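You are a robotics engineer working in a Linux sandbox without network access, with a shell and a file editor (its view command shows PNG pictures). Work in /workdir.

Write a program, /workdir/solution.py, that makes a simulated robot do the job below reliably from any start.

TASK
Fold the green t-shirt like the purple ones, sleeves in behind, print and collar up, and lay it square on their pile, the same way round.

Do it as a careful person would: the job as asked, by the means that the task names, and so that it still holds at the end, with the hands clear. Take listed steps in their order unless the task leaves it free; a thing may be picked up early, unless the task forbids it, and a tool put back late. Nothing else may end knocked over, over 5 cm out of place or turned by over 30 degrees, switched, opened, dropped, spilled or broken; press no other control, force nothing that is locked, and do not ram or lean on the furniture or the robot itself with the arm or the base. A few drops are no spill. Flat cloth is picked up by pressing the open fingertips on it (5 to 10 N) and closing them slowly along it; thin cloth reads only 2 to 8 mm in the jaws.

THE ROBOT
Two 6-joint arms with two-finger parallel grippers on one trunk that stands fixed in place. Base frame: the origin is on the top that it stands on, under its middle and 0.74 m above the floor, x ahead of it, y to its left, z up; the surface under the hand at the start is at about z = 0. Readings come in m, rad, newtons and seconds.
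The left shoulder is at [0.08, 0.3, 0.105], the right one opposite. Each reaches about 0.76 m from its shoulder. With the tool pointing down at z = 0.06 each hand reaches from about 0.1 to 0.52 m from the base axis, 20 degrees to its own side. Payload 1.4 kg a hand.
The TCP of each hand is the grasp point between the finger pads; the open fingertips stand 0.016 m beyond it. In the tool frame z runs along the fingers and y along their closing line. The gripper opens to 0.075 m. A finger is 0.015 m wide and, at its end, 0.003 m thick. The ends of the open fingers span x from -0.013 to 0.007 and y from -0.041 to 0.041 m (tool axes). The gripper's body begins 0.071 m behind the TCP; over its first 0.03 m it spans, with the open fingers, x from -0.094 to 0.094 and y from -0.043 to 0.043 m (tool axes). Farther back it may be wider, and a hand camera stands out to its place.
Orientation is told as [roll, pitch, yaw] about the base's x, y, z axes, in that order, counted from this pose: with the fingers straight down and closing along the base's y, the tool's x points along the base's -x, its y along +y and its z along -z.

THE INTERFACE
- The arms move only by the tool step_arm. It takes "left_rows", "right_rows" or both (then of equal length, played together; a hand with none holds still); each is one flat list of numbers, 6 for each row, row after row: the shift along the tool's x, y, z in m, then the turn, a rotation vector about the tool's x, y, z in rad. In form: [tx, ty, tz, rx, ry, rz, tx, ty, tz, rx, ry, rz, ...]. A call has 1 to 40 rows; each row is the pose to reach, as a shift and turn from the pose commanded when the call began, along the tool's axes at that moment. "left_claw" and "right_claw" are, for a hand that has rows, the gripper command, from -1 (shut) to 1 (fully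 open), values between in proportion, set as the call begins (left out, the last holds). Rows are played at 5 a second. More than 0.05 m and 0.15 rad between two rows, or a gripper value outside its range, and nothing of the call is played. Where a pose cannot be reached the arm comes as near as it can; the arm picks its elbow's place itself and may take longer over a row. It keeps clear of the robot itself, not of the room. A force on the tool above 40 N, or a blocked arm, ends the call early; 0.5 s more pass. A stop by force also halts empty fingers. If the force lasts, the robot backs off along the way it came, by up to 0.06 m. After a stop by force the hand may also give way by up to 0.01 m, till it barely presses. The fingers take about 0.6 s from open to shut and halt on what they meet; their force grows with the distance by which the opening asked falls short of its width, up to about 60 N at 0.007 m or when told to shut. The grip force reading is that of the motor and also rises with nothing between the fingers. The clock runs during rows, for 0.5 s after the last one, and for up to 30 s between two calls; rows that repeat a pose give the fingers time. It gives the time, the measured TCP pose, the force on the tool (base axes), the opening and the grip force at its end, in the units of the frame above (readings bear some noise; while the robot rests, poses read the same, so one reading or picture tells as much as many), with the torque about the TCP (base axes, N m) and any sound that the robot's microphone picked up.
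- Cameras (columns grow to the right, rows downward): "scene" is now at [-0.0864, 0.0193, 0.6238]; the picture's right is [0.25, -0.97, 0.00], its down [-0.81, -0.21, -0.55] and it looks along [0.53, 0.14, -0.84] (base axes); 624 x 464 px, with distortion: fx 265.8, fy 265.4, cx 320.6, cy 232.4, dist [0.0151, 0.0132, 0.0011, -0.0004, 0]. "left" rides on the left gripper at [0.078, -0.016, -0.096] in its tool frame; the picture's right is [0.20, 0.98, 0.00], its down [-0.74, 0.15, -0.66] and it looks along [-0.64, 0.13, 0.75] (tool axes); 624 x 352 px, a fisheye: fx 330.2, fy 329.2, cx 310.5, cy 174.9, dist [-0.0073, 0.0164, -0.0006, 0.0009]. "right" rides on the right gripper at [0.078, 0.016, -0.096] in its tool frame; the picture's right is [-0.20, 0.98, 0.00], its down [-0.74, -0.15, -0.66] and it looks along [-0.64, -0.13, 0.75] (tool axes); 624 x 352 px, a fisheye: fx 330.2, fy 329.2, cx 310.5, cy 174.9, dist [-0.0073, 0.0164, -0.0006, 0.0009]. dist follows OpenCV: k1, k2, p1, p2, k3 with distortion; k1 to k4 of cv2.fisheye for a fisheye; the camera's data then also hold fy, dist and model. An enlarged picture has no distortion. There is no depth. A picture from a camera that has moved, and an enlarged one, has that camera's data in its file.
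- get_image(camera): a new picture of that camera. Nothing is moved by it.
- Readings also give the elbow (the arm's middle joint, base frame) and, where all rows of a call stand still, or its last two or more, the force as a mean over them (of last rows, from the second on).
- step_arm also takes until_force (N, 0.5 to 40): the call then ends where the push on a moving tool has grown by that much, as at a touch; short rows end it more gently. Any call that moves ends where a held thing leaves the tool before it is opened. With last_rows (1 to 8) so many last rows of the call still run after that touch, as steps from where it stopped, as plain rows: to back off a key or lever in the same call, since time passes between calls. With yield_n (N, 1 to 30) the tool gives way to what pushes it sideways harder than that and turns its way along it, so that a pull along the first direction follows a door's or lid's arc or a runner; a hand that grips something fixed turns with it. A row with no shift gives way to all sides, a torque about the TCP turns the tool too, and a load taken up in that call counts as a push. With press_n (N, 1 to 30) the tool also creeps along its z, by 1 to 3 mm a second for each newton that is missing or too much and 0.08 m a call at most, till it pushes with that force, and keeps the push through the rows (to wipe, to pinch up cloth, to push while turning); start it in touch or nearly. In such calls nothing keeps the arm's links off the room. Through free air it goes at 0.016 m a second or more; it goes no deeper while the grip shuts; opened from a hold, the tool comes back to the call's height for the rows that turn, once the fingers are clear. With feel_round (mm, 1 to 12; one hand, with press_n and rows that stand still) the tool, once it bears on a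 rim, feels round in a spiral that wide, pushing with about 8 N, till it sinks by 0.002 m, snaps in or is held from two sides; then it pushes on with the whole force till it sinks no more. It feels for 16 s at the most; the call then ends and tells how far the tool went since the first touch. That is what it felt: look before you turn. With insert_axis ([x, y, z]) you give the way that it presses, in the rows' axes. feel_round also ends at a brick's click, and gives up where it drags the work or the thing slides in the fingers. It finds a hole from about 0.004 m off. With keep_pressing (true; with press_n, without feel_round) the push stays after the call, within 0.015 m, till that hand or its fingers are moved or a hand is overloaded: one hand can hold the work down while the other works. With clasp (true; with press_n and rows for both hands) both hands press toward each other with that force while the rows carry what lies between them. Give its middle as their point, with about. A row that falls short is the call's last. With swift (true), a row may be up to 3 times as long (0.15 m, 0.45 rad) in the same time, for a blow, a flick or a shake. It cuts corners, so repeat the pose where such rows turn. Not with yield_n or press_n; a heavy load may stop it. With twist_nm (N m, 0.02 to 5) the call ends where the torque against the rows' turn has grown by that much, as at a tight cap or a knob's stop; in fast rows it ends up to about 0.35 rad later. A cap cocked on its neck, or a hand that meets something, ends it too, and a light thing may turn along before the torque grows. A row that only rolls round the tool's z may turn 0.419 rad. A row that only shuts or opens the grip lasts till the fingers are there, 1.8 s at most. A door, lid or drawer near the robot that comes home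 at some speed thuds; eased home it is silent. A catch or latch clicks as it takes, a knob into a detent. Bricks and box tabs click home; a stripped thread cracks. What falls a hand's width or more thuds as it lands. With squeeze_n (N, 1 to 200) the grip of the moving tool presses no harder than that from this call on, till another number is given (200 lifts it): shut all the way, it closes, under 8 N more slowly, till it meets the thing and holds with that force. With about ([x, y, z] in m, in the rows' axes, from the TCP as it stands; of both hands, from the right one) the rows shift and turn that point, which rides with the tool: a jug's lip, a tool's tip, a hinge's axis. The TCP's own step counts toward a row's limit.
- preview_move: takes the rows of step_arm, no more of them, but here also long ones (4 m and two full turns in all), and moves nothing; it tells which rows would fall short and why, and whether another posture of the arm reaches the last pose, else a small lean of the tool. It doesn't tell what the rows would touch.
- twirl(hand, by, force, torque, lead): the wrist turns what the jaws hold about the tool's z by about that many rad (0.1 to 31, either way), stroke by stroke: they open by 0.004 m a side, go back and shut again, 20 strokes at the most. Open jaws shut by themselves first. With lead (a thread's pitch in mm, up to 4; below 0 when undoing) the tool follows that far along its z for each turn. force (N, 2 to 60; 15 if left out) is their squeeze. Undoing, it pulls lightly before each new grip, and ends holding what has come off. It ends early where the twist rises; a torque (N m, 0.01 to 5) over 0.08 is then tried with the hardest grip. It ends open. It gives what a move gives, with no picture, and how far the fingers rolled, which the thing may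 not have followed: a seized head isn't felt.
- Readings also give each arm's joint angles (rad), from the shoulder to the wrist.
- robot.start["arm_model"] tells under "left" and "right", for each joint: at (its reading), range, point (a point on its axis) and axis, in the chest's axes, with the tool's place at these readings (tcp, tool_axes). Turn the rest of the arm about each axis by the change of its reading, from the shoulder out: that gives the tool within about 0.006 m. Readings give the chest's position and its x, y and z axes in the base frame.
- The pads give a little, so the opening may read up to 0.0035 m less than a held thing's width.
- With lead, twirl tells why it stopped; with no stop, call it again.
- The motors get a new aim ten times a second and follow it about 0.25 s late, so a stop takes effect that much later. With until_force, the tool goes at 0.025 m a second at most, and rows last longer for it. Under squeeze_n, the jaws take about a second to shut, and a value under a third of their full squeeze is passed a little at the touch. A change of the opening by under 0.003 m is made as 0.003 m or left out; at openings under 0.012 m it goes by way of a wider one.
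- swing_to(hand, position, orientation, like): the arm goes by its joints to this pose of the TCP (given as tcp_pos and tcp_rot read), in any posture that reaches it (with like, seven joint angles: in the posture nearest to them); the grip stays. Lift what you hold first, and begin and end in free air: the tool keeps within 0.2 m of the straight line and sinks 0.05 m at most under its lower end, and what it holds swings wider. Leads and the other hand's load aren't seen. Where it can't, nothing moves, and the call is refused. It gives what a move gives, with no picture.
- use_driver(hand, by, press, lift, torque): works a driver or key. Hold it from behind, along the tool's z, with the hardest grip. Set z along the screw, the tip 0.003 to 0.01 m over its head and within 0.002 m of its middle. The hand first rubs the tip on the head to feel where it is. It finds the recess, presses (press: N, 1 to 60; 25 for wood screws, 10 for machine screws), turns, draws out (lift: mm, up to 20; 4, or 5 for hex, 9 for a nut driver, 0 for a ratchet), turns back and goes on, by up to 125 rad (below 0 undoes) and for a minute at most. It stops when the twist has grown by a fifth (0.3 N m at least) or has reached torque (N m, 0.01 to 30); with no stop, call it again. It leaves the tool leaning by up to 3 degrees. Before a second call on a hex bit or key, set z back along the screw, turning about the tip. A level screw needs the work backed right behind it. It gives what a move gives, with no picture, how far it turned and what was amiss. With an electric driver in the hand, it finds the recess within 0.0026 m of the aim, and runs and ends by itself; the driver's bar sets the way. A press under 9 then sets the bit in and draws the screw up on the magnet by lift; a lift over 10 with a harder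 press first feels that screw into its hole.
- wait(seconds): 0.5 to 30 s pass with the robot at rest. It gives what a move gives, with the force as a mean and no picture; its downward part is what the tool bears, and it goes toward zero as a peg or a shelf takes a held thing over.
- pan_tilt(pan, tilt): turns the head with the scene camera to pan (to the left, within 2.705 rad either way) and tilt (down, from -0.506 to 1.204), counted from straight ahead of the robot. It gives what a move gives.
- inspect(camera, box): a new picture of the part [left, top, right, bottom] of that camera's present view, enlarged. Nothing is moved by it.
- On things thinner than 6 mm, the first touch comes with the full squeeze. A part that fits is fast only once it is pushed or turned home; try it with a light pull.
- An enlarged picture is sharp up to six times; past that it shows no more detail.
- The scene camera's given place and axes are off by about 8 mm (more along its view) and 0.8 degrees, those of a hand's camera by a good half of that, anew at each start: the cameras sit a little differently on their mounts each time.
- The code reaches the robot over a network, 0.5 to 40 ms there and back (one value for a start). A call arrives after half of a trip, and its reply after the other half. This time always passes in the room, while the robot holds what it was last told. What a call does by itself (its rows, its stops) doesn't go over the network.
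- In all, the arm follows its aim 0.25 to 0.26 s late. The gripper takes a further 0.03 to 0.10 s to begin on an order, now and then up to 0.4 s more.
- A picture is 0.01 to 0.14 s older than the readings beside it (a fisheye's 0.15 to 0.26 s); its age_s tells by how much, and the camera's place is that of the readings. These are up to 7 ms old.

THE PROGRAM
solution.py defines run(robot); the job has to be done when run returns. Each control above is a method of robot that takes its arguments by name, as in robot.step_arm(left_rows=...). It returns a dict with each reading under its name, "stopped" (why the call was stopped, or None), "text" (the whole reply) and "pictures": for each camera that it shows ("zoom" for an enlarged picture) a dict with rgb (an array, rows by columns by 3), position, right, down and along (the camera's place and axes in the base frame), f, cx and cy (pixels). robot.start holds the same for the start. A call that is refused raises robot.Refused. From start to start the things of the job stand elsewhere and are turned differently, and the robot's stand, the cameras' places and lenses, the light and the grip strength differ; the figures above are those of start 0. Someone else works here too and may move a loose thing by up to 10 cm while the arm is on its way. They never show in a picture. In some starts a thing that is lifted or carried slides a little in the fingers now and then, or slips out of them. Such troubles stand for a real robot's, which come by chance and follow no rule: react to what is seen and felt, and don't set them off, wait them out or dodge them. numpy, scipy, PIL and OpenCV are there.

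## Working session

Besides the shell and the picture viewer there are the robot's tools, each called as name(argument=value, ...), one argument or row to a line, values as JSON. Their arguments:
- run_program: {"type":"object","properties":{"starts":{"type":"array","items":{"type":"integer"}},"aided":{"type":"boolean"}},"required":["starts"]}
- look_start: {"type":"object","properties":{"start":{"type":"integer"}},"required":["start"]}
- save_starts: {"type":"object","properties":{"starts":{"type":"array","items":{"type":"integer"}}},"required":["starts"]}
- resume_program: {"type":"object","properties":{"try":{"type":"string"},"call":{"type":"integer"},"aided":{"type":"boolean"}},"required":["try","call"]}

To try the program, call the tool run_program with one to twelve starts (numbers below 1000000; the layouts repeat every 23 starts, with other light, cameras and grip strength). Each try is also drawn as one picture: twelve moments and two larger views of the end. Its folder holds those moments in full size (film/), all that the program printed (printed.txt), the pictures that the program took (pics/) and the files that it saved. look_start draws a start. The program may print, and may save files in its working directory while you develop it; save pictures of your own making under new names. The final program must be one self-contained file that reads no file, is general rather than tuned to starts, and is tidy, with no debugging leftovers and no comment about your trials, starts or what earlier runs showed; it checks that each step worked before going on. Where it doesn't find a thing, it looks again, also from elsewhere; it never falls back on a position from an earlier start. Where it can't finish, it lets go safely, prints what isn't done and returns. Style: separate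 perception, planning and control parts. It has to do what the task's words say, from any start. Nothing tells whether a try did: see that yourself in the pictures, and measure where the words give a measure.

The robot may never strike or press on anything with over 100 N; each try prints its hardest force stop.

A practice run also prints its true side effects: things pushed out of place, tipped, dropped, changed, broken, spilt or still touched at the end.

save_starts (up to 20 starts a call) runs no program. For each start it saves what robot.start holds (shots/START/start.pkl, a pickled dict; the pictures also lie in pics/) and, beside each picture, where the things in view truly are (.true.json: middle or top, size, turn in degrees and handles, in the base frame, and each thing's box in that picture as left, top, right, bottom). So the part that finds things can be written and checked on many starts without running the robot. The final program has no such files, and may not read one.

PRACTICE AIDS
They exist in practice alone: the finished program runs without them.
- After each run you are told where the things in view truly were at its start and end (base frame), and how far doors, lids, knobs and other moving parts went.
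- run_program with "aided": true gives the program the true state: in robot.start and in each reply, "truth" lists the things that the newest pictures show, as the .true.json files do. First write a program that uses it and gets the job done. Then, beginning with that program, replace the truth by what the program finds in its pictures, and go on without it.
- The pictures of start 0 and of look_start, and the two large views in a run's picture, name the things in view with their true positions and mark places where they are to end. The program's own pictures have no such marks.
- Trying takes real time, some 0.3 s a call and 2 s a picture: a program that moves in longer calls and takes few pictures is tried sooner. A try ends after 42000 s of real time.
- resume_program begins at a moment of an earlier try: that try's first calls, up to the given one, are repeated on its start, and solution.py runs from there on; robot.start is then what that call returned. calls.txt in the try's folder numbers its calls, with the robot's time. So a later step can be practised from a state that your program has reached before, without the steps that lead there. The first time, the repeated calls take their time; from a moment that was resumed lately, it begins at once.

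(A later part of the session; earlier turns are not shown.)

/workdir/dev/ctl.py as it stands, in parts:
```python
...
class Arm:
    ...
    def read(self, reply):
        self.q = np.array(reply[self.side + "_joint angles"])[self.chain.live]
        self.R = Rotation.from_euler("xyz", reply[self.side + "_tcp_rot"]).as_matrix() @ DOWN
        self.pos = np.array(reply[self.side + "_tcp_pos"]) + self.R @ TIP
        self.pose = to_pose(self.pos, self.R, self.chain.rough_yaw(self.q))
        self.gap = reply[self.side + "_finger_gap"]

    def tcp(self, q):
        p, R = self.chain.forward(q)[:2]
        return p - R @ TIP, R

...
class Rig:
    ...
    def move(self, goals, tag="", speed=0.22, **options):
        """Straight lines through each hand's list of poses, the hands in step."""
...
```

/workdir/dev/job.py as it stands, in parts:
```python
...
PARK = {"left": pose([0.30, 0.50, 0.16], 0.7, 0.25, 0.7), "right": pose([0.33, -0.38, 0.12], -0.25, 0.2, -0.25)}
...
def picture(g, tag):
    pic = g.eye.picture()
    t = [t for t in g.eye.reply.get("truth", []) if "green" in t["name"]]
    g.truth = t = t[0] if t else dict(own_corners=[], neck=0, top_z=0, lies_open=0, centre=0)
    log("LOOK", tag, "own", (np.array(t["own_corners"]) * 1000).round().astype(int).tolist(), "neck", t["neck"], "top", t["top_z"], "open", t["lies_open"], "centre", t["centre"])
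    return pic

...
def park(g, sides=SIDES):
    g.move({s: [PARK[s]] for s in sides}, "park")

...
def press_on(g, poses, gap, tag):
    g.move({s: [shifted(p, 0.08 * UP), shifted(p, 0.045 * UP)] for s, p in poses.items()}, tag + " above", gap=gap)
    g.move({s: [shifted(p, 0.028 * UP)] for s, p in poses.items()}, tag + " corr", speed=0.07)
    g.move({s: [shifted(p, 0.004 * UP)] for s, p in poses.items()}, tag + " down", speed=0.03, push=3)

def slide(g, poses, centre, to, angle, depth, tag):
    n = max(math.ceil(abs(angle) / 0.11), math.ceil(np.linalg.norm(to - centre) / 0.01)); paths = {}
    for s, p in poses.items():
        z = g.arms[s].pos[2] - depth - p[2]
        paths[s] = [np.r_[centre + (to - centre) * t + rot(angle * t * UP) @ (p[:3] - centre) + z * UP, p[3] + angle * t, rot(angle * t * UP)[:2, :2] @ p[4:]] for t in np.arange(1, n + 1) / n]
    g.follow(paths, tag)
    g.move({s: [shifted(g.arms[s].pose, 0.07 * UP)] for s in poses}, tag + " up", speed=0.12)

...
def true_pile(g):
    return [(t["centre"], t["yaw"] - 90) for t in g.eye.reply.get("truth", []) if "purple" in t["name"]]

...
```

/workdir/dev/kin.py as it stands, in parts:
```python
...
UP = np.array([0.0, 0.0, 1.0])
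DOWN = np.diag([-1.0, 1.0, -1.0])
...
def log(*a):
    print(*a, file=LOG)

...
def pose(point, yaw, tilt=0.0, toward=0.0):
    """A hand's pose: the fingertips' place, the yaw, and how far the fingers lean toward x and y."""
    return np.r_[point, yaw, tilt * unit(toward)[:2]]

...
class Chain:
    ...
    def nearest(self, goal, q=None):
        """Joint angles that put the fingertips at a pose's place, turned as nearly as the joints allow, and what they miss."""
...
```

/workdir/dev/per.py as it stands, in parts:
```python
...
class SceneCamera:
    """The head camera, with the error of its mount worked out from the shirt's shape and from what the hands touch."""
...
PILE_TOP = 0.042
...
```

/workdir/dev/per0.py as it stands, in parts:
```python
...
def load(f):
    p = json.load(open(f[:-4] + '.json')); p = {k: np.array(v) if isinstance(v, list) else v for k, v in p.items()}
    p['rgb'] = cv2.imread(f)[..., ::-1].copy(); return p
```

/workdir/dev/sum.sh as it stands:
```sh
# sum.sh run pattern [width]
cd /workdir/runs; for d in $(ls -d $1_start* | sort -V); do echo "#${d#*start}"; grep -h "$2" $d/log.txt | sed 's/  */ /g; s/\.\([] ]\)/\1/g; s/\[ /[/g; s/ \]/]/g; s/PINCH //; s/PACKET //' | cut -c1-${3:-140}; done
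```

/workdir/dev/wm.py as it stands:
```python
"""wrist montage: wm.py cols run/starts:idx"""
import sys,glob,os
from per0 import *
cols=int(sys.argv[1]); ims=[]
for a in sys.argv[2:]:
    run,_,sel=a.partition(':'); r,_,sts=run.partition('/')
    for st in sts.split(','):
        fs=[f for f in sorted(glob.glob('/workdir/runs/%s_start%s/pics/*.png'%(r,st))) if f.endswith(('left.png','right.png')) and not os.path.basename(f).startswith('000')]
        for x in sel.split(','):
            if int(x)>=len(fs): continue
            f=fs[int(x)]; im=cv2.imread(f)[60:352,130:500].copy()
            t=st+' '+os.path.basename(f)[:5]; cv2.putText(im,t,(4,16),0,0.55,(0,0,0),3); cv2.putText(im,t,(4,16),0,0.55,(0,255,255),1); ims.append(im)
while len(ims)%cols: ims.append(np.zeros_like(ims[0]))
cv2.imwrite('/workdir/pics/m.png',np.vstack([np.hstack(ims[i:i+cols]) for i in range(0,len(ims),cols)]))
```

run_program(
  starts=[0,1,2,3,4,5,6,7,8,9,11,13],
  aided=true,
)

```text
start 0: the program ran to its end; ended at 143 s after 152 calls; force stops 0; side effects: night tee is still touched; picture: runs/016_start0/film.png
truly, at the start (base frame, m): green t-shirt middle [0.311, 0.027, 0.002], its own corners (two of the hem, then the upper outer ends) [[0.586, 0.185, 0.002], [0.554, -0.178, 0.003], [0.16, -0.235, 0.003], [0.209, 0.311, 0.003]], the middle of its top edge [0.088, 0.047, 0.002], 100% lying open; folded purple t-shirt middle [0.46, 0.408, 0.031], turned 89.0 degrees; folded purple t-shirt middle [0.454, 0.401, 0.01], turned 87.0 degrees
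truly, at the end (base frame, m): green t-shirt middle [0.35, 0.006, 0.01], its own corners (two of the hem, then the upper outer ends) [[0.481, -0.066, 0.004], [0.456, 0.137, 0.002], [0.363, -0.039, 0.012], [0.369, 0.055, 0.013]], the middle of its top edge [0.469, 0.011, 0.002], 31% lying open; folded purple t-shirt middle [0.454, 0.401, 0.01], turned 87.0 degrees; folded purple t-shirt middle [0.46, 0.408, 0.031], turned 89.0 degrees
ERR Blocked('empty transfer')

start 1: the program ran to its end; ended at 154 s after 166 calls; force stops 0; side effects: night tee is still touched; picture: runs/016_start1/film.png
truly, at the start (base frame, m): green t-shirt middle [0.33, 0.027, 0.002], its own corners (two of the hem, then the upper outer ends) [[0.588, 0.212, 0.002], [0.591, -0.153, 0.003], [0.205, -0.248, 0.003], [0.201, 0.301, 0.003]], the middle of its top edge [0.106, 0.025, 0.002], 100% lying open; folded purple t-shirt middle [0.408, 0.405, 0.031], turned 99.0 degrees; folded purple t-shirt middle [0.403, 0.398, 0.01], turned 96.0 degrees
truly, at the end (base frame, m): green t-shirt middle [0.347, -0.002, 0.01], its own corners (two of the hem, then the upper outer ends) [[0.458, -0.021, 0.01], [0.418, 0.089, 0.009], [0.371, -0.05, 0.012], [0.356, 0.058, 0.017]], the middle of its top edge [0.458, 0.029, 0.002], 28% lying open; folded purple t-shirt middle [0.403, 0.398, 0.01], turned 96.0 degrees; folded purple t-shirt middle [0.408, 0.405, 0.031], turned 99.0 degrees
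ERR Blocked('empty transfer')

start 2: the program ran to its end; ended at 166 s after 134 calls; force stops 0; side effects: none; picture: runs/016_start2/film.png
truly, at the start (base frame, m): green t-shirt middle [0.317, -0.022, 0.002], its own corners (two of the hem, then the upper outer ends) [[0.589, 0.14, 0.002], [0.562, -0.223, 0.003], [0.169, -0.286, 0.003], [0.211, 0.261, 0.003]], the middle of its top edge [0.093, -0.005, 0.002], 100% lying open; folded purple t-shirt middle [0.393, 0.363, 0.031], turned 89.0 degrees; folded purple t-shirt middle [0.387, 0.357, 0.01], turned 86.0 degrees
truly, at the end (base frame, m): green t-shirt middle [0.407, 0.362, 0.052], its own corners (two of the hem, then the upper outer ends) [[0.284, 0.259, 0.009], [0.332, 0.502, 0.01], [0.358, 0.354, 0.052], [0.311, 0.326, 0.05]], the middle of its top edge [0.285, 0.349, 0.043], 32% lying open; folded purple t-shirt middle [0.393, 0.363, 0.031], turned 89.0 degrees; folded purple t-shirt middle [0.388, 0.357, 0.01], turned 86.0 degrees

start 3: the program ran to its end; ended at 162 s after 194 calls; force stops 0; side effects: none; picture: runs/016_start3/film.png
truly, at the start (base frame, m): green t-shirt middle [0.299, 0.016, 0.002], its own corners (two of the hem, then the upper outer ends) [[0.581, 0.161, 0.002], [0.531, -0.2, 0.003], [0.136, -0.238, 0.003], [0.211, 0.306, 0.003]], the middle of its top edge [0.077, 0.047, 0.002], 100% lying open; folded purple t-shirt middle [0.432, 0.361, 0.031], turned 83.0 degrees; folded purple t-shirt middle [0.425, 0.356, 0.01], turned 80.0 degrees
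truly, at the end (base frame, m): green t-shirt middle [0.436, 0.364, 0.049], its own corners (two of the hem, then the upper outer ends) [[0.313, 0.257, 0.006], [0.384, 0.508, 0.01], [0.367, 0.383, 0.05], [0.354, 0.339, 0.047]], the middle of its top edge [0.305, 0.371, 0.035], 35% lying open; folded purple t-shirt middle [0.432, 0.361, 0.031], turned 83.0 degrees; folded purple t-shirt middle [0.425, 0.356, 0.01], turned 80.0 degrees

start 4: the program ran to its end; ended at 153 s after 165 calls; force stops 0; side effects: night tee is still touched; picture: runs/016_start4/film.png
truly, at the start (base frame, m): green t-shirt middle [0.305, -0.035, 0.002], its own corners (two of the hem, then the upper outer ends) [[0.567, 0.145, 0.002], [0.563, -0.219, 0.003], [0.176, -0.308, 0.003], [0.181, 0.241, 0.003]], the middle of its top edge [0.081, -0.033, 0.002], 100% lying open; folded purple t-shirt middle [0.379, 0.356, 0.031], turned 83.0 degrees; folded purple t-shirt middle [0.372, 0.35, 0.01], turned 80.0 degrees
truly, at the end (base frame, m): green t-shirt middle [0.363, 0.015, 0.01], its own corners (two of the hem, then the upper outer ends) [[0.484, -0.054, 0.009], [0.444, 0.101, 0.013], [0.392, -0.033, 0.012], [0.368, 0.079, 0.015]], the middle of its top edge [0.487, 0.029, 0.002], 31% lying open; folded purple t-shirt middle [0.372, 0.35, 0.01], turned 80.0 degrees; folded purple t-shirt middle [0.379, 0.356, 0.031], turned 83.0 degrees
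ERR Blocked('empty transfer')

start 5: the program ran to its end; ended at 107 s after 116 calls; force stops 0; side effects: night tee is still touched; picture: runs/016_start5/film.png
truly, at the start (base frame, m): green t-shirt middle [0.325, 0.017, 0.002], its own corners (two of the hem, then the upper outer ends) [[0.585, 0.199, 0.002], [0.584, -0.166, 0.003], [0.197, -0.257, 0.003], [0.198, 0.292, 0.003]], the middle of its top edge [0.101, 0.018, 0.002], 100% lying open; folded purple t-shirt middle [0.461, 0.394, 0.031], turned 88.0 degrees; folded purple t-shirt middle [0.455, 0.388, 0.01], turned 86.0 degrees
truly, at the end (base frame, m): green t-shirt middle [0.355, -0.046, 0.01], its own corners (two of the hem, then the upper outer ends) [[0.495, -0.114, 0.002], [0.471, 0.101, 0.002], [0.355, -0.092, 0.012], [0.355, 0.005, 0.016]], the middle of its top edge [0.461, -0.057, 0.002], 32% lying open; folded purple t-shirt middle [0.455, 0.388, 0.01], turned 86.0 degrees; folded purple t-shirt middle [0.461, 0.394, 0.031], turned 88.0 degrees
ERR Blocked('empty transfer')

start 6: the program ran to its end; ended at 112 s after 108 calls; force stops 0; side effects: night tee is still touched; picture: runs/016_start6/film.png
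truly, at the start (base frame, m): green t-shirt middle [0.306, 0.006, 0.002], its own corners (two of the hem, then the upper outer ends) [[0.588, 0.153, 0.002], [0.539, -0.209, 0.003], [0.143, -0.249, 0.003], [0.216, 0.296, 0.003]], the middle of its top edge [0.084, 0.036, 0.002], 100% lying open; folded purple t-shirt middle [0.489, 0.35, 0.031], turned 86.0 degrees; folded purple t-shirt middle [0.483, 0.344, 0.01], turned 84.0 degrees
truly, at the end (base frame, m): green t-shirt middle [0.343, 0.052, 0.086], its own corners (two of the hem, then the upper outer ends) [[0.4, 0.024, 0.014], [0.389, 0.143, 0.024], [0.318, 0.038, 0.047], [0.373, 0.108, 0.079]], the middle of its top edge [0.383, 0.1, 0.002], 11% lying open; folded purple t-shirt middle [0.489, 0.35, 0.031], turned 86.0 degrees; folded purple t-shirt middle [0.483, 0.344, 0.01], turned 84.0 degrees
ERR Blocked('stopped in row 10 (right hand): the held thing left the tool; the commanded pose is now the measured one')

start 7: the program ran to its end; ended at 149 s after 155 calls; force stops 0; side effects: none; picture: runs/016_start7/film.png
truly, at the start (base frame, m): green t-shirt middle [0.304, 0.017, 0.002], its own corners (two of the hem, then the upper outer ends) [[0.573, 0.187, 0.002], [0.555, -0.177, 0.003], [0.164, -0.251, 0.003], [0.191, 0.298, 0.003]], the middle of its top edge [0.081, 0.028, 0.002], 100% lying open; folded purple t-shirt middle [0.362, 0.417, 0.031], turned 87.0 degrees; folded purple t-shirt middle [0.356, 0.411, 0.01], turned 84.0 degrees
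truly, at the end (base frame, m): green t-shirt middle [0.357, -0.007, 0.009], its own corners (two of the hem, then the upper outer ends) [[0.474, -0.1, 0.003], [0.467, 0.099, 0.004], [0.372, -0.054, 0.008], [0.374, 0.033, 0.01]], the middle of its top edge [0.477, -0.019, 0.002], 34% lying open; folded purple t-shirt middle [0.356, 0.411, 0.01], turned 84.0 degrees; folded purple t-shirt middle [0.362, 0.417, 0.031], turned 87.0 degrees
ERR Blocked('empty transfer')

start 8: the program ran to its end; ended at 159 s after 148 calls; force stops 0; side effects: night tee is still touched; picture: runs/016_start8/film.png
truly, at the start (base frame, m): green t-shirt middle [0.315, 0.022, 0.002], its own corners (two of the hem, then the upper outer ends) [[0.59, 0.179, 0.002], [0.556, -0.184, 0.003], [0.162, -0.239, 0.003], [0.214, 0.307, 0.003]], the middle of its top edge [0.092, 0.043, 0.002], 100% lying open; folded purple t-shirt middle [0.396, 0.414, 0.031], turned 90.0 degrees; folded purple t-shirt middle [0.391, 0.408, 0.01], turned 87.0 degrees
truly, at the end (base frame, m): green t-shirt middle [0.353, 0.009, 0.01], its own corners (two of the hem, then the upper outer ends) [[0.429, -0.081, 0.009], [0.472, 0.11, 0.005], [0.366, -0.027, 0.008], [0.383, 0.045, 0.015]], the middle of its top edge [0.479, -0.009, 0.002], 31% lying open; folded purple t-shirt middle [0.39, 0.407, 0.01], turned 88.0 degrees; folded purple t-shirt middle [0.396, 0.413, 0.031], turned 90.0 degrees
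ERR Blocked('transfer shut: rm can: row 1 (row 1: the arm would meet the other arm; short by 0.012 m and 0.017 rad) right ha

start 9: the program ran to its end; ended at 107 s after 93 calls; force stops 0; side effects: none; picture: runs/016_start9/film.png
truly, at the start (base frame, m): green t-shirt middle [0.317, 0.012, 0.002], its own corners (two of the hem, then the upper outer ends) [[0.586, 0.18, 0.002], [0.567, -0.184, 0.003], [0.176, -0.255, 0.003], [0.205, 0.293, 0.003]], the middle of its top edge [0.094, 0.024, 0.002], 100% lying open; folded purple t-shirt middle [0.444, 0.38, 0.031], turned 89.0 degrees; folded purple t-shirt middle [0.439, 0.374, 0.01], turned 87.0 degrees
truly, at the end (base frame, m): green t-shirt middle [0.354, -0.021, 0.011], its own corners (two of the hem, then the upper outer ends) [[0.488, -0.045, 0.008], [0.425, 0.142, 0.002], [0.375, -0.069, 0.012], [0.339, 0.047, 0.016]], the middle of its top edge [0.457, 0.017, 0.002], 32% lying open; folded purple t-shirt middle [0.439, 0.374, 0.01], turned 87.0 degrees; folded purple t-shirt middle [0.444, 0.38, 0.031], turned 89.0 degrees
ERR Blocked('transfer above: rm can: row 25 (row 25: the arm would meet the other arm; short by 0.02 m and 0.122 rad) right

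start 11: the program ran to its end; ended at 165 s after 125 calls; force stops 0; side effects: none; picture: runs/016_start11/film.png
truly, at the start (base frame, m): green t-shirt middle [0.325, -0.034, 0.002], its own corners (two of the hem, then the upper outer ends) [[0.572, 0.165, 0.002], [0.597, -0.199, 0.003], [0.217, -0.317, 0.003], [0.18, 0.231, 0.003]], the middle of its top edge [0.102, -0.05, 0.002], 100% lying open; folded purple t-shirt middle [0.433, 0.299, 0.031], turned 100.0 degrees; folded purple t-shirt middle [0.428, 0.291, 0.01], turned 97.0 degrees
truly, at the end (base frame, m): green t-shirt middle [0.446, 0.3, 0.052], its own corners (two of the hem, then the upper outer ends) [[0.346, 0.163, 0.018], [0.329, 0.424, 0.002], [0.398, 0.303, 0.048], [0.368, 0.248, 0.051]], the middle of its top edge [0.327, 0.276, 0.045], 32% lying open; folded purple t-shirt middle [0.433, 0.299, 0.031], turned 100.0 degrees; folded purple t-shirt middle [0.428, 0.292, 0.01], turned 97.0 degrees

start 13: the program ran to its end; ended at 127 s after 222 calls; force stops 0; side effects: night tee is still touched; picture: runs/016_start13/film.png
truly, at the start (base frame, m): green t-shirt middle [0.308, 0.03, 0.002], its own corners (two of the hem, then the upper outer ends) [[0.578, 0.198, 0.002], [0.557, -0.167, 0.003], [0.166, -0.237, 0.003], [0.197, 0.311, 0.003]], the middle of its top edge [0.084, 0.043, 0.002], 100% lying open; folded purple t-shirt middle [0.431, 0.39, 0.031], turned 88.0 degrees; folded purple t-shirt middle [0.425, 0.384, 0.01], turned 86.0 degrees
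truly, at the end (base frame, m): green t-shirt middle [0.31, 0.023, 0.007], its own corners (two of the hem, then the upper outer ends) [[0.558, 0.08, 0.003], [0.554, -0.033, 0.033], [0.205, 0.062, 0.012], [0.185, -0.012, 0.013]], the middle of its top edge [0.087, 0.029, 0.002], 56% lying open; folded purple t-shirt middle [0.425, 0.384, 0.01], turned 86.0 degrees; folded purple t-shirt middle [0.431, 0.39, 0.031], turned 88.0 degrees
ERR Blocked('empty half')
```

```bash
cd /workdir/dev && bash sum.sh 016 "PINCH tr\|RESULT\|SHORT\|PACKET pl" 170 | tr '\n' ' ' | sed 's/#/\n#/g'; python3 tv.py 3 0.05 0.22,0.62,0.12,0.56 0.9 016/2,3,11:placed && cp ../pics/m.png ../pics/m1.png; python3 mm.py 3 396 016/2:-4 016/3:-4 016/11:-4 016/2:-3 016/3:-3 016/11:-3; python3 -c "
import cv2,numpy as np
a,b=cv2.imread('../pics/m1.png'),cv2.imread('../pics/m.png'); w=min(a.shape[1],b.shape[1]); cv2.imwrite('../pics/m.png',np.vstack([a[:,:w],b[:,:w]]))"
```

```text
#0 transfer left gap 0.0000 moved 12 miss [-1 1 8] right gap 0.0035 moved 13 miss [0 1 5] 
#1 transfer left gap 0.0000 moved -20 miss [-6 6 5] right gap 0.0030 moved 12 miss [-3 -2 7] 
#2 transfer left gap 0.0049 moved 15 miss [-3 5 4] right gap 0.0035 moved 20 miss [-4 -3 6] SHORT [0 0 0] span 0.179 placed [0.402 0.355 0] yaw 0.2 size 0.243 0.239 beyond 0.019 -0.026 RESULT [0.013 -0.01] 3.9 
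#3 transfer left gap 0.0036 moved 10 miss [-2 2 3] right gap 0.0054 moved 12 miss [-2 0 5] SHORT [0 0 0] span 0.189 placed [0.422 0.356 0] yaw -2.8 size 0.251 0.246 beyond 0.015 -0.029 RESULT [-0.001 -0.009] 6.6 
#4 transfer left gap 0.0029 moved 11 miss [-2 2 7] right gap 0.0000 moved -17 miss [-2 -5 0] 
#5 transfer left gap 0.0000 moved -24 miss [-3 5 4] right gap 0.0000 moved 14 miss [-6 1 14] 
#6 transfer left gap 0.0019 moved 10 miss [1 4 2] right gap 0.0018 moved 17 miss [9 2 9] 
#7 transfer left gap 0.0000 moved -20 miss [-8 2 7] right gap 0.0000 moved -18 miss [-5 -2 9] 
#8 
#9 
#11 transfer left gap 0.0042 moved 17 miss [-2 5 5] right gap 0.0036 moved 17 miss [-3 -4 2] SHORT [0 0 0] span 0.178 placed [0.451 0.294 0] yaw 6.8 size 0.255 0.241 beyond 0.011 -0.032 RESULT [0.02 -0.004] 0.2 
#13 
```

View /workdir/pics/m.png

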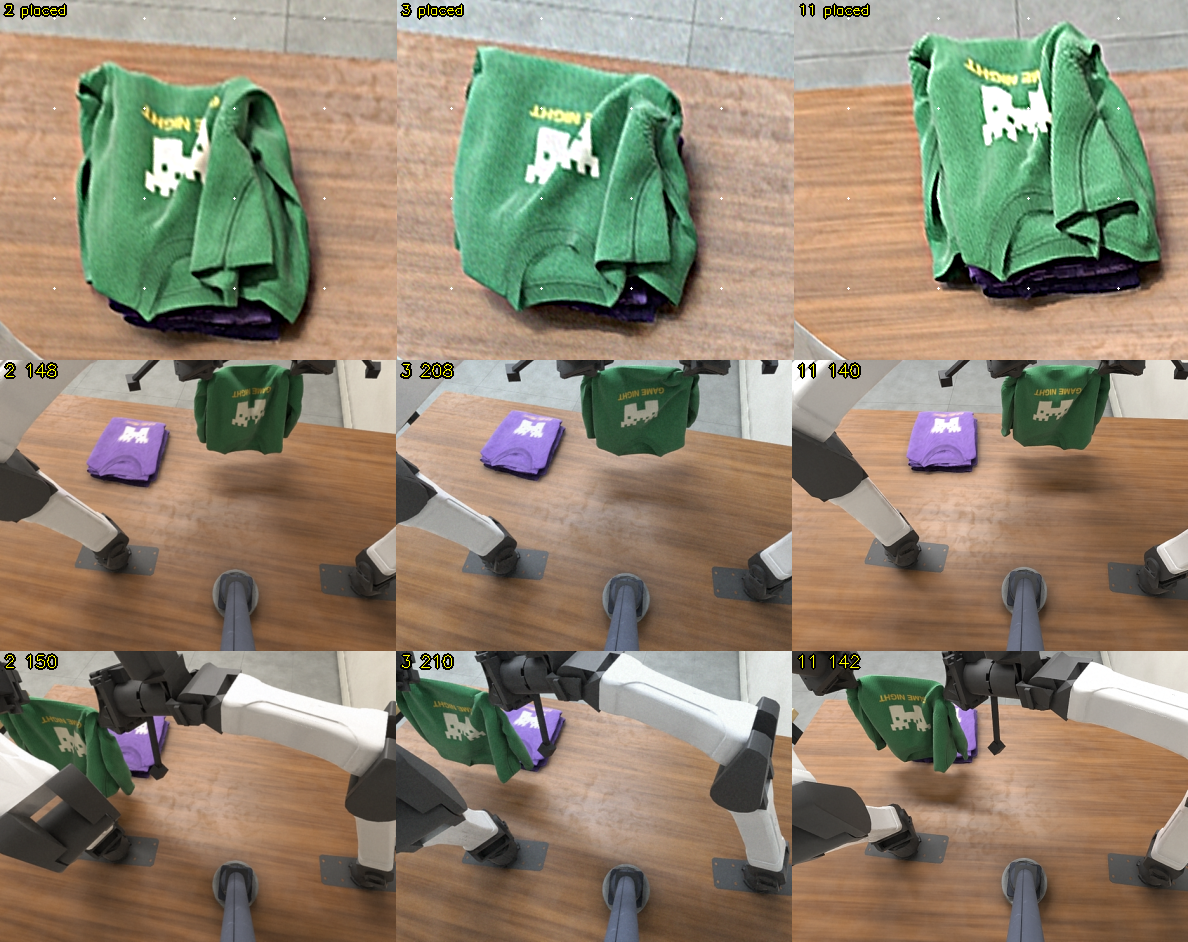

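```bash
cd /workdir/dev && python3 wm.py 4 016/0,1,5,7,2,3:-2,-1; python3 -c "
import cv2; a=cv2.imread('../pics/m.png'); cv2.imwrite('../pics/m1.png',cv2.resize(a,None,fx=.75,fy=.75,interpolation=cv2.INTER_AREA))"; python3 tv.py 6 0.012 0.15,0.51,-0.19,0.19 0.62 016/0,1,2,3,4,5,6,7,8,9,11:folded
```

```text
(no output)
```

View /workdir/pics/m1.png

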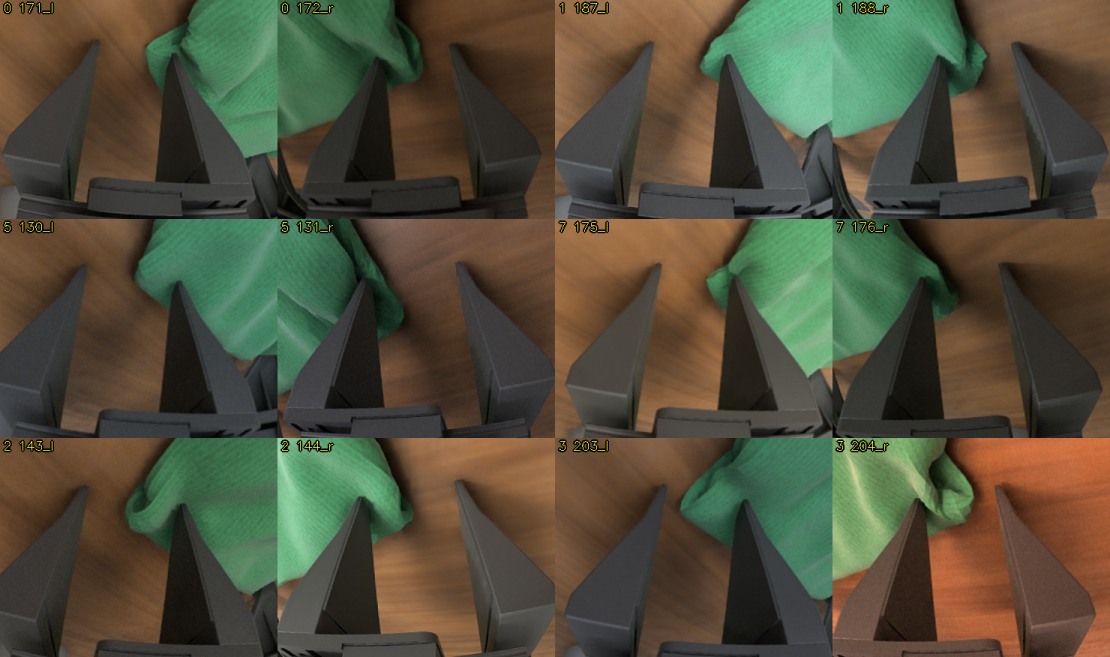

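View /workdir/pics/m.png

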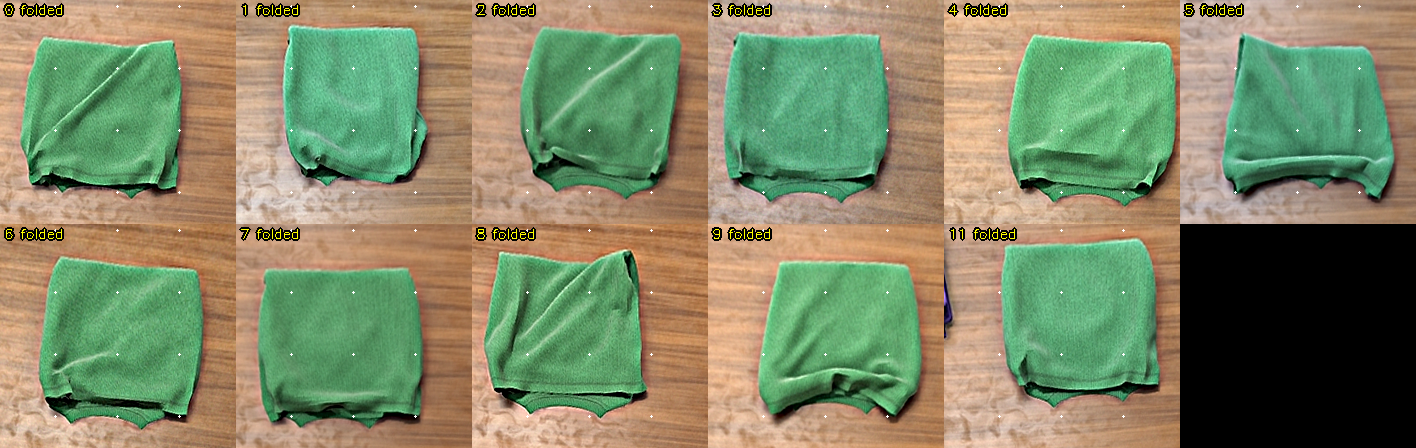

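```bash
cd /workdir/dev && python3 wm.py 4 015/1,2,5,7,8,4:-2,-1; python3 -c "
import cv2; a=cv2.imread('../pics/m.png'); cv2.imwrite('../pics/m1.png',cv2.resize(a,None,fx=.75,fy=.75,interpolation=cv2.INTER_AREA))"; python3 mm.py 4 300 015/1:-3 015/2:-3 015/5:-3 015/8:-3 015/7:-2 015/4:-2;  bash sum.sh 015 "LOOK hang" 170 | tr '\n' ' ' | sed 's/#/\n#/g'
```

```text
#0 
#1 LOOK hang own [[369, 101, 274], [381, -54, 258], [344, 96, 18], [348, -11, 22]] neck [0.245, 0.034, 0.002] top 0.328 
#2 LOOK hang own [[382, 28, 270], [348, -69, 259], [338, 28, 10], [322, -67, 17]] neck [0.231, -0.006, 0.002] top 0.324 
#3 
#4 LOOK hang own [[312, -106, 315], [404, 14, 287], [284, -89, 210], [365, -112, 141]] neck [0.269, -0.134, 0.22] top 0.329 
#5 LOOK hang own [[343, -71, 282], [340, 54, 293], [348, -61, 195], [316, 37, 185]] neck [0.351, -0.051, 0.285] top 0.322 
#6 
#7 LOOK hang own [[351, -82, 281], [358, 65, 281], [386, 15, 143], [371, -53, 19]] neck [0.385, 0.108, 0.179] top 0.31 
#8 LOOK hang own [[357, -91, 279], [373, 95, 273], [403, 33, 132], [350, 41, 192]] neck [0.394, 0.118, 0.206] top 0.308 
#9 
#11 
#13 
```

View /workdir/pics/m1.png

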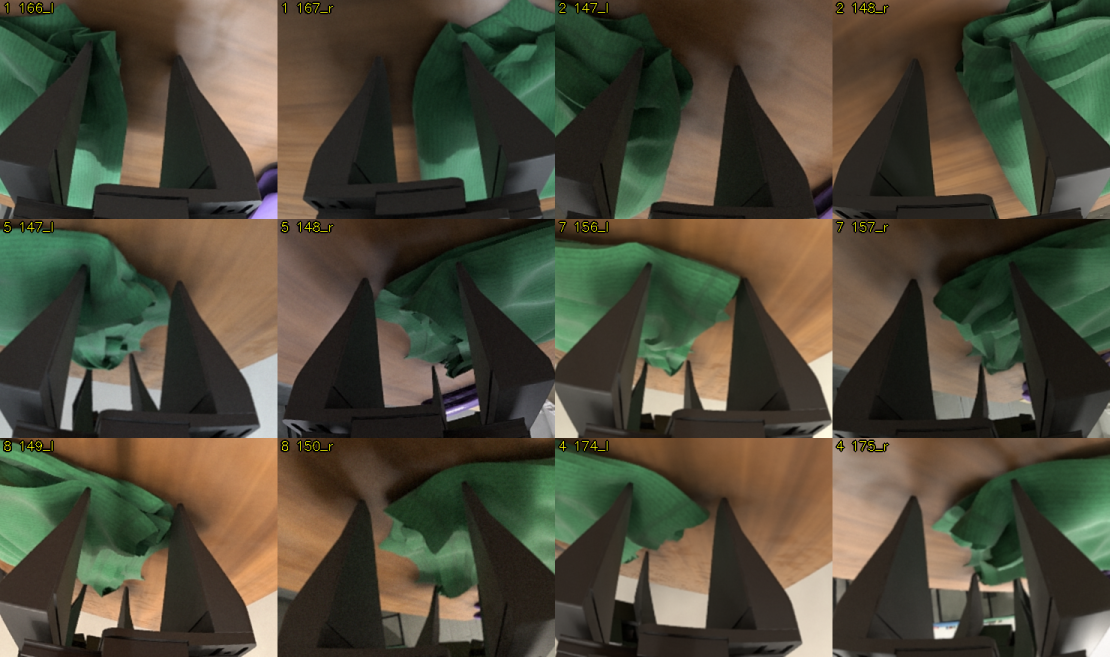

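View /workdir/pics/m.png

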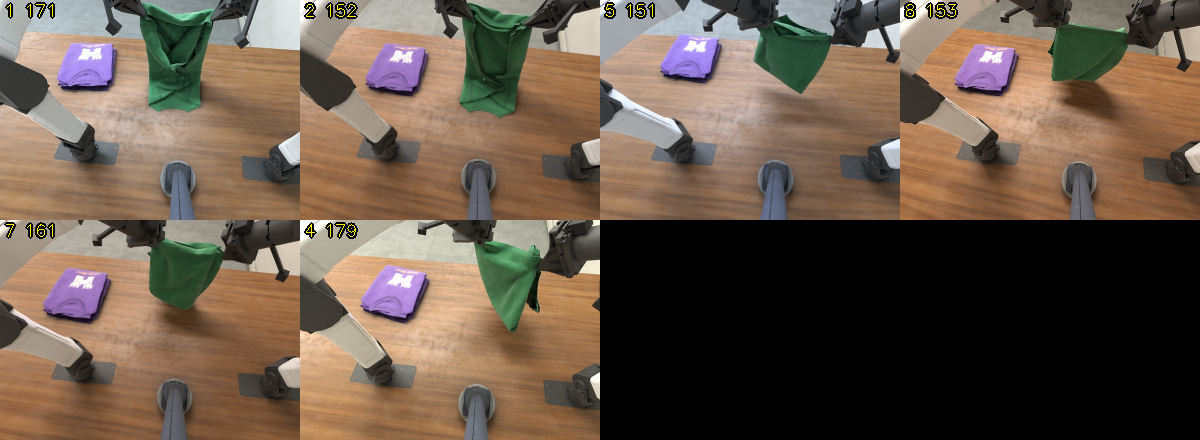

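```bash
cd /workdir/dev && tail -3 ../runs/016_start3/calls.txt | cut -c1-100; cat > e12.py <<'E'
def main(robot):
    import pickle
    log(list(robot.start))
    if "arm_model" not in robot.start: robot.start["arm_model"] = pickle.load(open("/workdir/shots/3/start.pkl", "rb"))["arm_model"]
    g = Rig(robot); g.V = {}; g.eye = SceneCamera(robot); arm = g.arms["left"]
    q = arm.chain.nearest(PARK["left"])[0]; p, R = arm.tcp(q)
    r = robot.swing_to(hand="left", position=p.tolist(), orientation=Rotation.from_matrix(R @ DOWN).as_euler("xyz").tolist(), like=np.insert(q, 2, 0).tolist())
    log(r["text"]); arm.read(r); arm.sent = q; log("resync", (arm.q - q).round(3)); park(g, ["left"]); log("resync", (arm.q - q).round(3))
    away = pose([0.22, 0.58, 0.18], 1.0, 0.25, 1.0)
    for c, d, depth in (([0.46, 0.40, 0], [0.04, 0, 0], 0.002), ([0.44, 0.40, 0], [-0.04, 0, 0], 0.008)):
        c = np.array(c); poses = {"left": pose(c + PILE_TOP * UP, 0.0)}
        press_on(g, poses, 0.075, "nudge"); slide(g, poses, c, c + d, 0, depth, "nudge"); g.move({"left": [away]})
        picture(g, "nudged"); log("PILE after", true_pile(g))
E
cat kin.py ctl.py per.py job.py e12.py > ../solution.py
```

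```text
192 157.3 s step_arm
193 162.1 s step_arm
194 162.1 s inspect
```

resume_program(
  try="016_start3",
  call=193,
  aided=true,
)

```text
start 3: the program ran to its end; ended at 185 s after 18 calls; force stops 0; side effects: none; picture: runs/017_start3/film.png
truly, at the start (base frame, m): green t-shirt middle [0.299, 0.016, 0.002], its own corners (two of the hem, then the upper outer ends) [[0.581, 0.161, 0.002], [0.531, -0.2, 0.003], [0.136, -0.238, 0.003], [0.211, 0.306, 0.003]], the middle of its top edge [0.077, 0.047, 0.002], 100% lying open; folded purple t-shirt middle [0.432, 0.361, 0.031], turned 83.0 degrees; folded purple t-shirt middle [0.425, 0.356, 0.01], turned 80.0 degrees
truly, at the end (base frame, m): green t-shirt middle [0.443, 0.365, 0.047], its own corners (two of the hem, then the upper outer ends) [[0.313, 0.257, 0.007], [0.392, 0.512, 0.01], [0.374, 0.387, 0.049], [0.356, 0.341, 0.047]], the middle of its top edge [0.318, 0.384, 0.043], 35% lying open; folded purple t-shirt middle [0.432, 0.361, 0.031], turned 83.0 degrees; folded purple t-shirt middle [0.425, 0.356, 0.01], turned 80.0 degrees
```

```bash
cd /workdir/dev && grep -v "^left_\|^right_\|^chest\|^head\|above\|corr" ../runs/017_start3/log.txt | cut -c1-330; python3 tv.py 3 0.05 0.22,0.62,0.12,0.56 0.7 016/3:placed 017/3:nudged#0,nudged#1
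```

```text
['stopped', 'text', 'clock', 'left_tcp_pos', 'left_tcp_rot', 'left_ft_force', 'left_wrist_torque', 'left_finger_gap', 'left_finger_force', 'left_joint angles', 'left_elbow', 'right_tcp_pos', 'right_tcp_rot', 'right_ft_force', 'right_wrist_torque', 'right_finger_gap', 'right_finger_force', 'right_joint angles', 'right_elbow', "le
clock: 164.1
resync [-0.     0.025 -0.016  0.029 -0.012 -0.019]
park t=164.8  | l [0.2998 0.4978 0.1592] F [5.6, 4.8, 4.8] gap 0.0223
      err l [-0. -2. -1.] [-0. -0. -1.]
resync [ 0.002  0.004 -0.002  0.01  -0.006 -0.005]
      err l [ 1. -2. -4.] [0. 1. 0.]
      err l [-4. -2.  0.] [ 0. -1.  0.]
nudge down t=169.6  | l [0.4565 0.3986 0.0457] F [4.6, -0.3, 9.2] gap 0.0749
      err l [-3. -1. -0.] [ 0. -1. -0.]
nudge t=170.9  | l [0.4941 0.4008 0.0477] F [-16.4, -2.3, -3.1] gap 0.0749
      err l [-6.  1.  4.] [0. 1. 0.]
nudge up t=172.1  | l [0.4924 0.3998 0.1132] F [4.1, 2.0, 0.2] gap 0.0749
      err l [-2. -1. -5.] [-0.  8.  2.]
 t=174.4  | l [0.2163 0.5842 0.1808] F [0.1, -0.1, -5.0] gap 0.0749
      err l [-4.  4.  1.] [ 1. -1.  1.]
LOOK nudged own [[313, 257, 7], [391, 509, 12], [377, 387, 51], [357, 341, 47]] neck [0.32, 0.385, 0.043] top 0.084 open 0.34 centre [0.445, 0.365, 0.047]
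PILE after [([0.432, 0.361, 0.031], -7.0), ([0.425, 0.356, 0.01], -10.0)]
      err l [-3. -3. -3.] [ 0. -1.  0.]
      err l [-2. -2. -1.] [ 0. -1. -0.]
nudge down t=179.8  | l [0.4361 0.3979 0.0454] F [0.9, -0.8, 7.4] gap 0.0749
      err l [-4. -2. -1.] [ 0. -1. -0.]
nudge t=181.1  | l [0.4229 0.3992 0.0468] F [11.9, 0.3, 6.4] gap 0.0749
      err l [23. -1.  9.] [0. 5. 0.]
nudge up t=182.2  | l [0.4295 0.4004 0.12  ] F [-11.1, -3.1, -4.5] gap 0.0749
      err l [7. 1. 3.] [-0.  2.  0.]
 t=184.5  | l [0.2161 0.5847 0.179 ] F [-2.8, -4.0, -5.4] gap 0.0749
      err l [-4.  5. -1.] [-0. -0.  1.]
LOOK nudged own [[313, 257, 7], [392, 512, 10], [374, 387, 49], [356, 341, 47]] neck [0.318, 0.384, 0.043] top 0.084 open 0.35 centre [0.443, 0.365, 0.047]
PILE after [([0.432, 0.361, 0.031], -7.0), ([0.425, 0.356, 0.01], -10.0)]
```

View /workdir/pics/m.png

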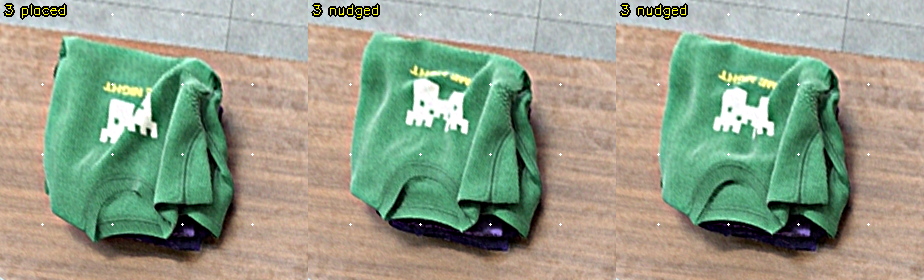

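```bash
cd /workdir/dev && python3 tv.py 6 0.005 0.03,0.65,-0.24,0.22 0.52 "016/5,9:hem right#0,hem left#0,strip" "016/6,13:hem right#0,hem left#0,strip" 016/0,1,2,4,8,11:strip; bash sum.sh 016 "PINCH half" 110 | tr '\n' ' ' | sed 's/#/\n#/g'; grep -A3 "LOOK strip" ../runs/016_start{5,9,13}/log.txt | cut -d/ -f4- | cut -c1-170
```

```text
#0 half left gap 0.0020 moved 10 miss [-7 1 5] right gap 0.0031 moved 14 miss [-2 -1 5] 
#1 half left gap 0.0021 moved 14 miss [-2 1 3] right gap 0.0018 moved 8 miss [-1 -2 9] 
#2 half left gap 0.0035 moved 15 miss [-4 0 4] right gap 0.0023 moved 14 miss [-4 -5 4] 
#3 half left gap 0.0022 moved 12 miss [-2 1 4] right gap 0.0022 moved 13 miss [-5 -4 5] 
#4 half left gap 0.0029 moved 9 miss [-0 -0 10] right gap 0.0022 moved 12 miss [-3 -4 0] 
#5 half left gap 0.0040 moved 15 miss [-1 2 2] right gap 0.0034 moved 14 miss [-12 3 14] 
#6 half left gap 0.0046 moved 16 miss [-2 4 3] right gap 0.0019 moved 13 miss [-2 -2 6] 
#7 half left gap 0.0022 moved 15 miss [-5 3 4] right gap 0.0029 moved 14 miss [-4 -0 6] 
#8 half left gap 0.0035 moved 14 miss [-10 -5 8] right gap 0.0010 moved 15 miss [-1 -2 7] 
#9 half left gap 0.0029 moved 12 miss [-3 4 -1] right gap 0.0043 moved 15 miss [-3 2 3] 
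#11 half left gap 0.0021 moved 12 miss [-1 0 4] right gap 0.0019 moved 11 miss [1 -3 5] 
#13 half left gap 0.0024 moved 9 miss [-3 2 5] right gap 0.0000 moved 4 miss [-5 -3 6] log.txt:LOOK strip own [[576, 86, 7], [578, -105, 6], [212, 48, 17], [198, -44, 21]] neck [0.102, 0.028, 0.002] top 0.026 open 0.55 centre [0.323, 0.009, 0.007]
log.txt-STRIP [(96, -95), (98, -97), (100, -99), (103, -101), (106, -106), (109, -108), (112, -110), (114, -113)] -4.0
log.txt-choose left [0.588 0.1   0.   ] yaw -18 d 0.00 tilt 0.48
log.txt-choose right [ 0.576 -0.111  0.   ] yaw 12 d 0.00 tilt 0.40
--
log.txt:LOOK strip own [[565, 65, 7], [562, -114, 7], [205, 64, 14], [181, -55, 19]] neck [0.092, 0.026, 0.002] top 0.028 open 0.52 centre [0.313, 0.002, 0.007]
log.txt-STRIP [(95, -94), (97, -96), (96, -97), (99, -98), (100, -99), (100, -98), (100, -99), (102, -100)] -1.6
log.txt-choose left [0.578 0.067 0.   ] yaw -20 d 0.00 tilt 0.48
log.txt-choose right [ 0.55  -0.116  0.   ] yaw 10 d 0.00 tilt 0.32
--
log.txt:LOOK strip own [[554, 76, 6], [541, -12, 40], [204, 61, 12], [183, -13, 13]] neck [0.085, 0.03, 0.002] top 0.047 open 0.55 centre [0.308, 0.023, 0.007]
log.txt-STRIP [(107, -105), (108, -109), (109, -111), (112, -112), (114, -112), (116, -105), (113, -90), (98, -55)] -0.3
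log.txt-choose left [0.555 0.098 0.   ] yaw -18 d 0.00 tilt 0.32
log.txt-choose right [ 0.504 -0.072  0.   ] yaw 12 d 0.00 tilt 0.32
```

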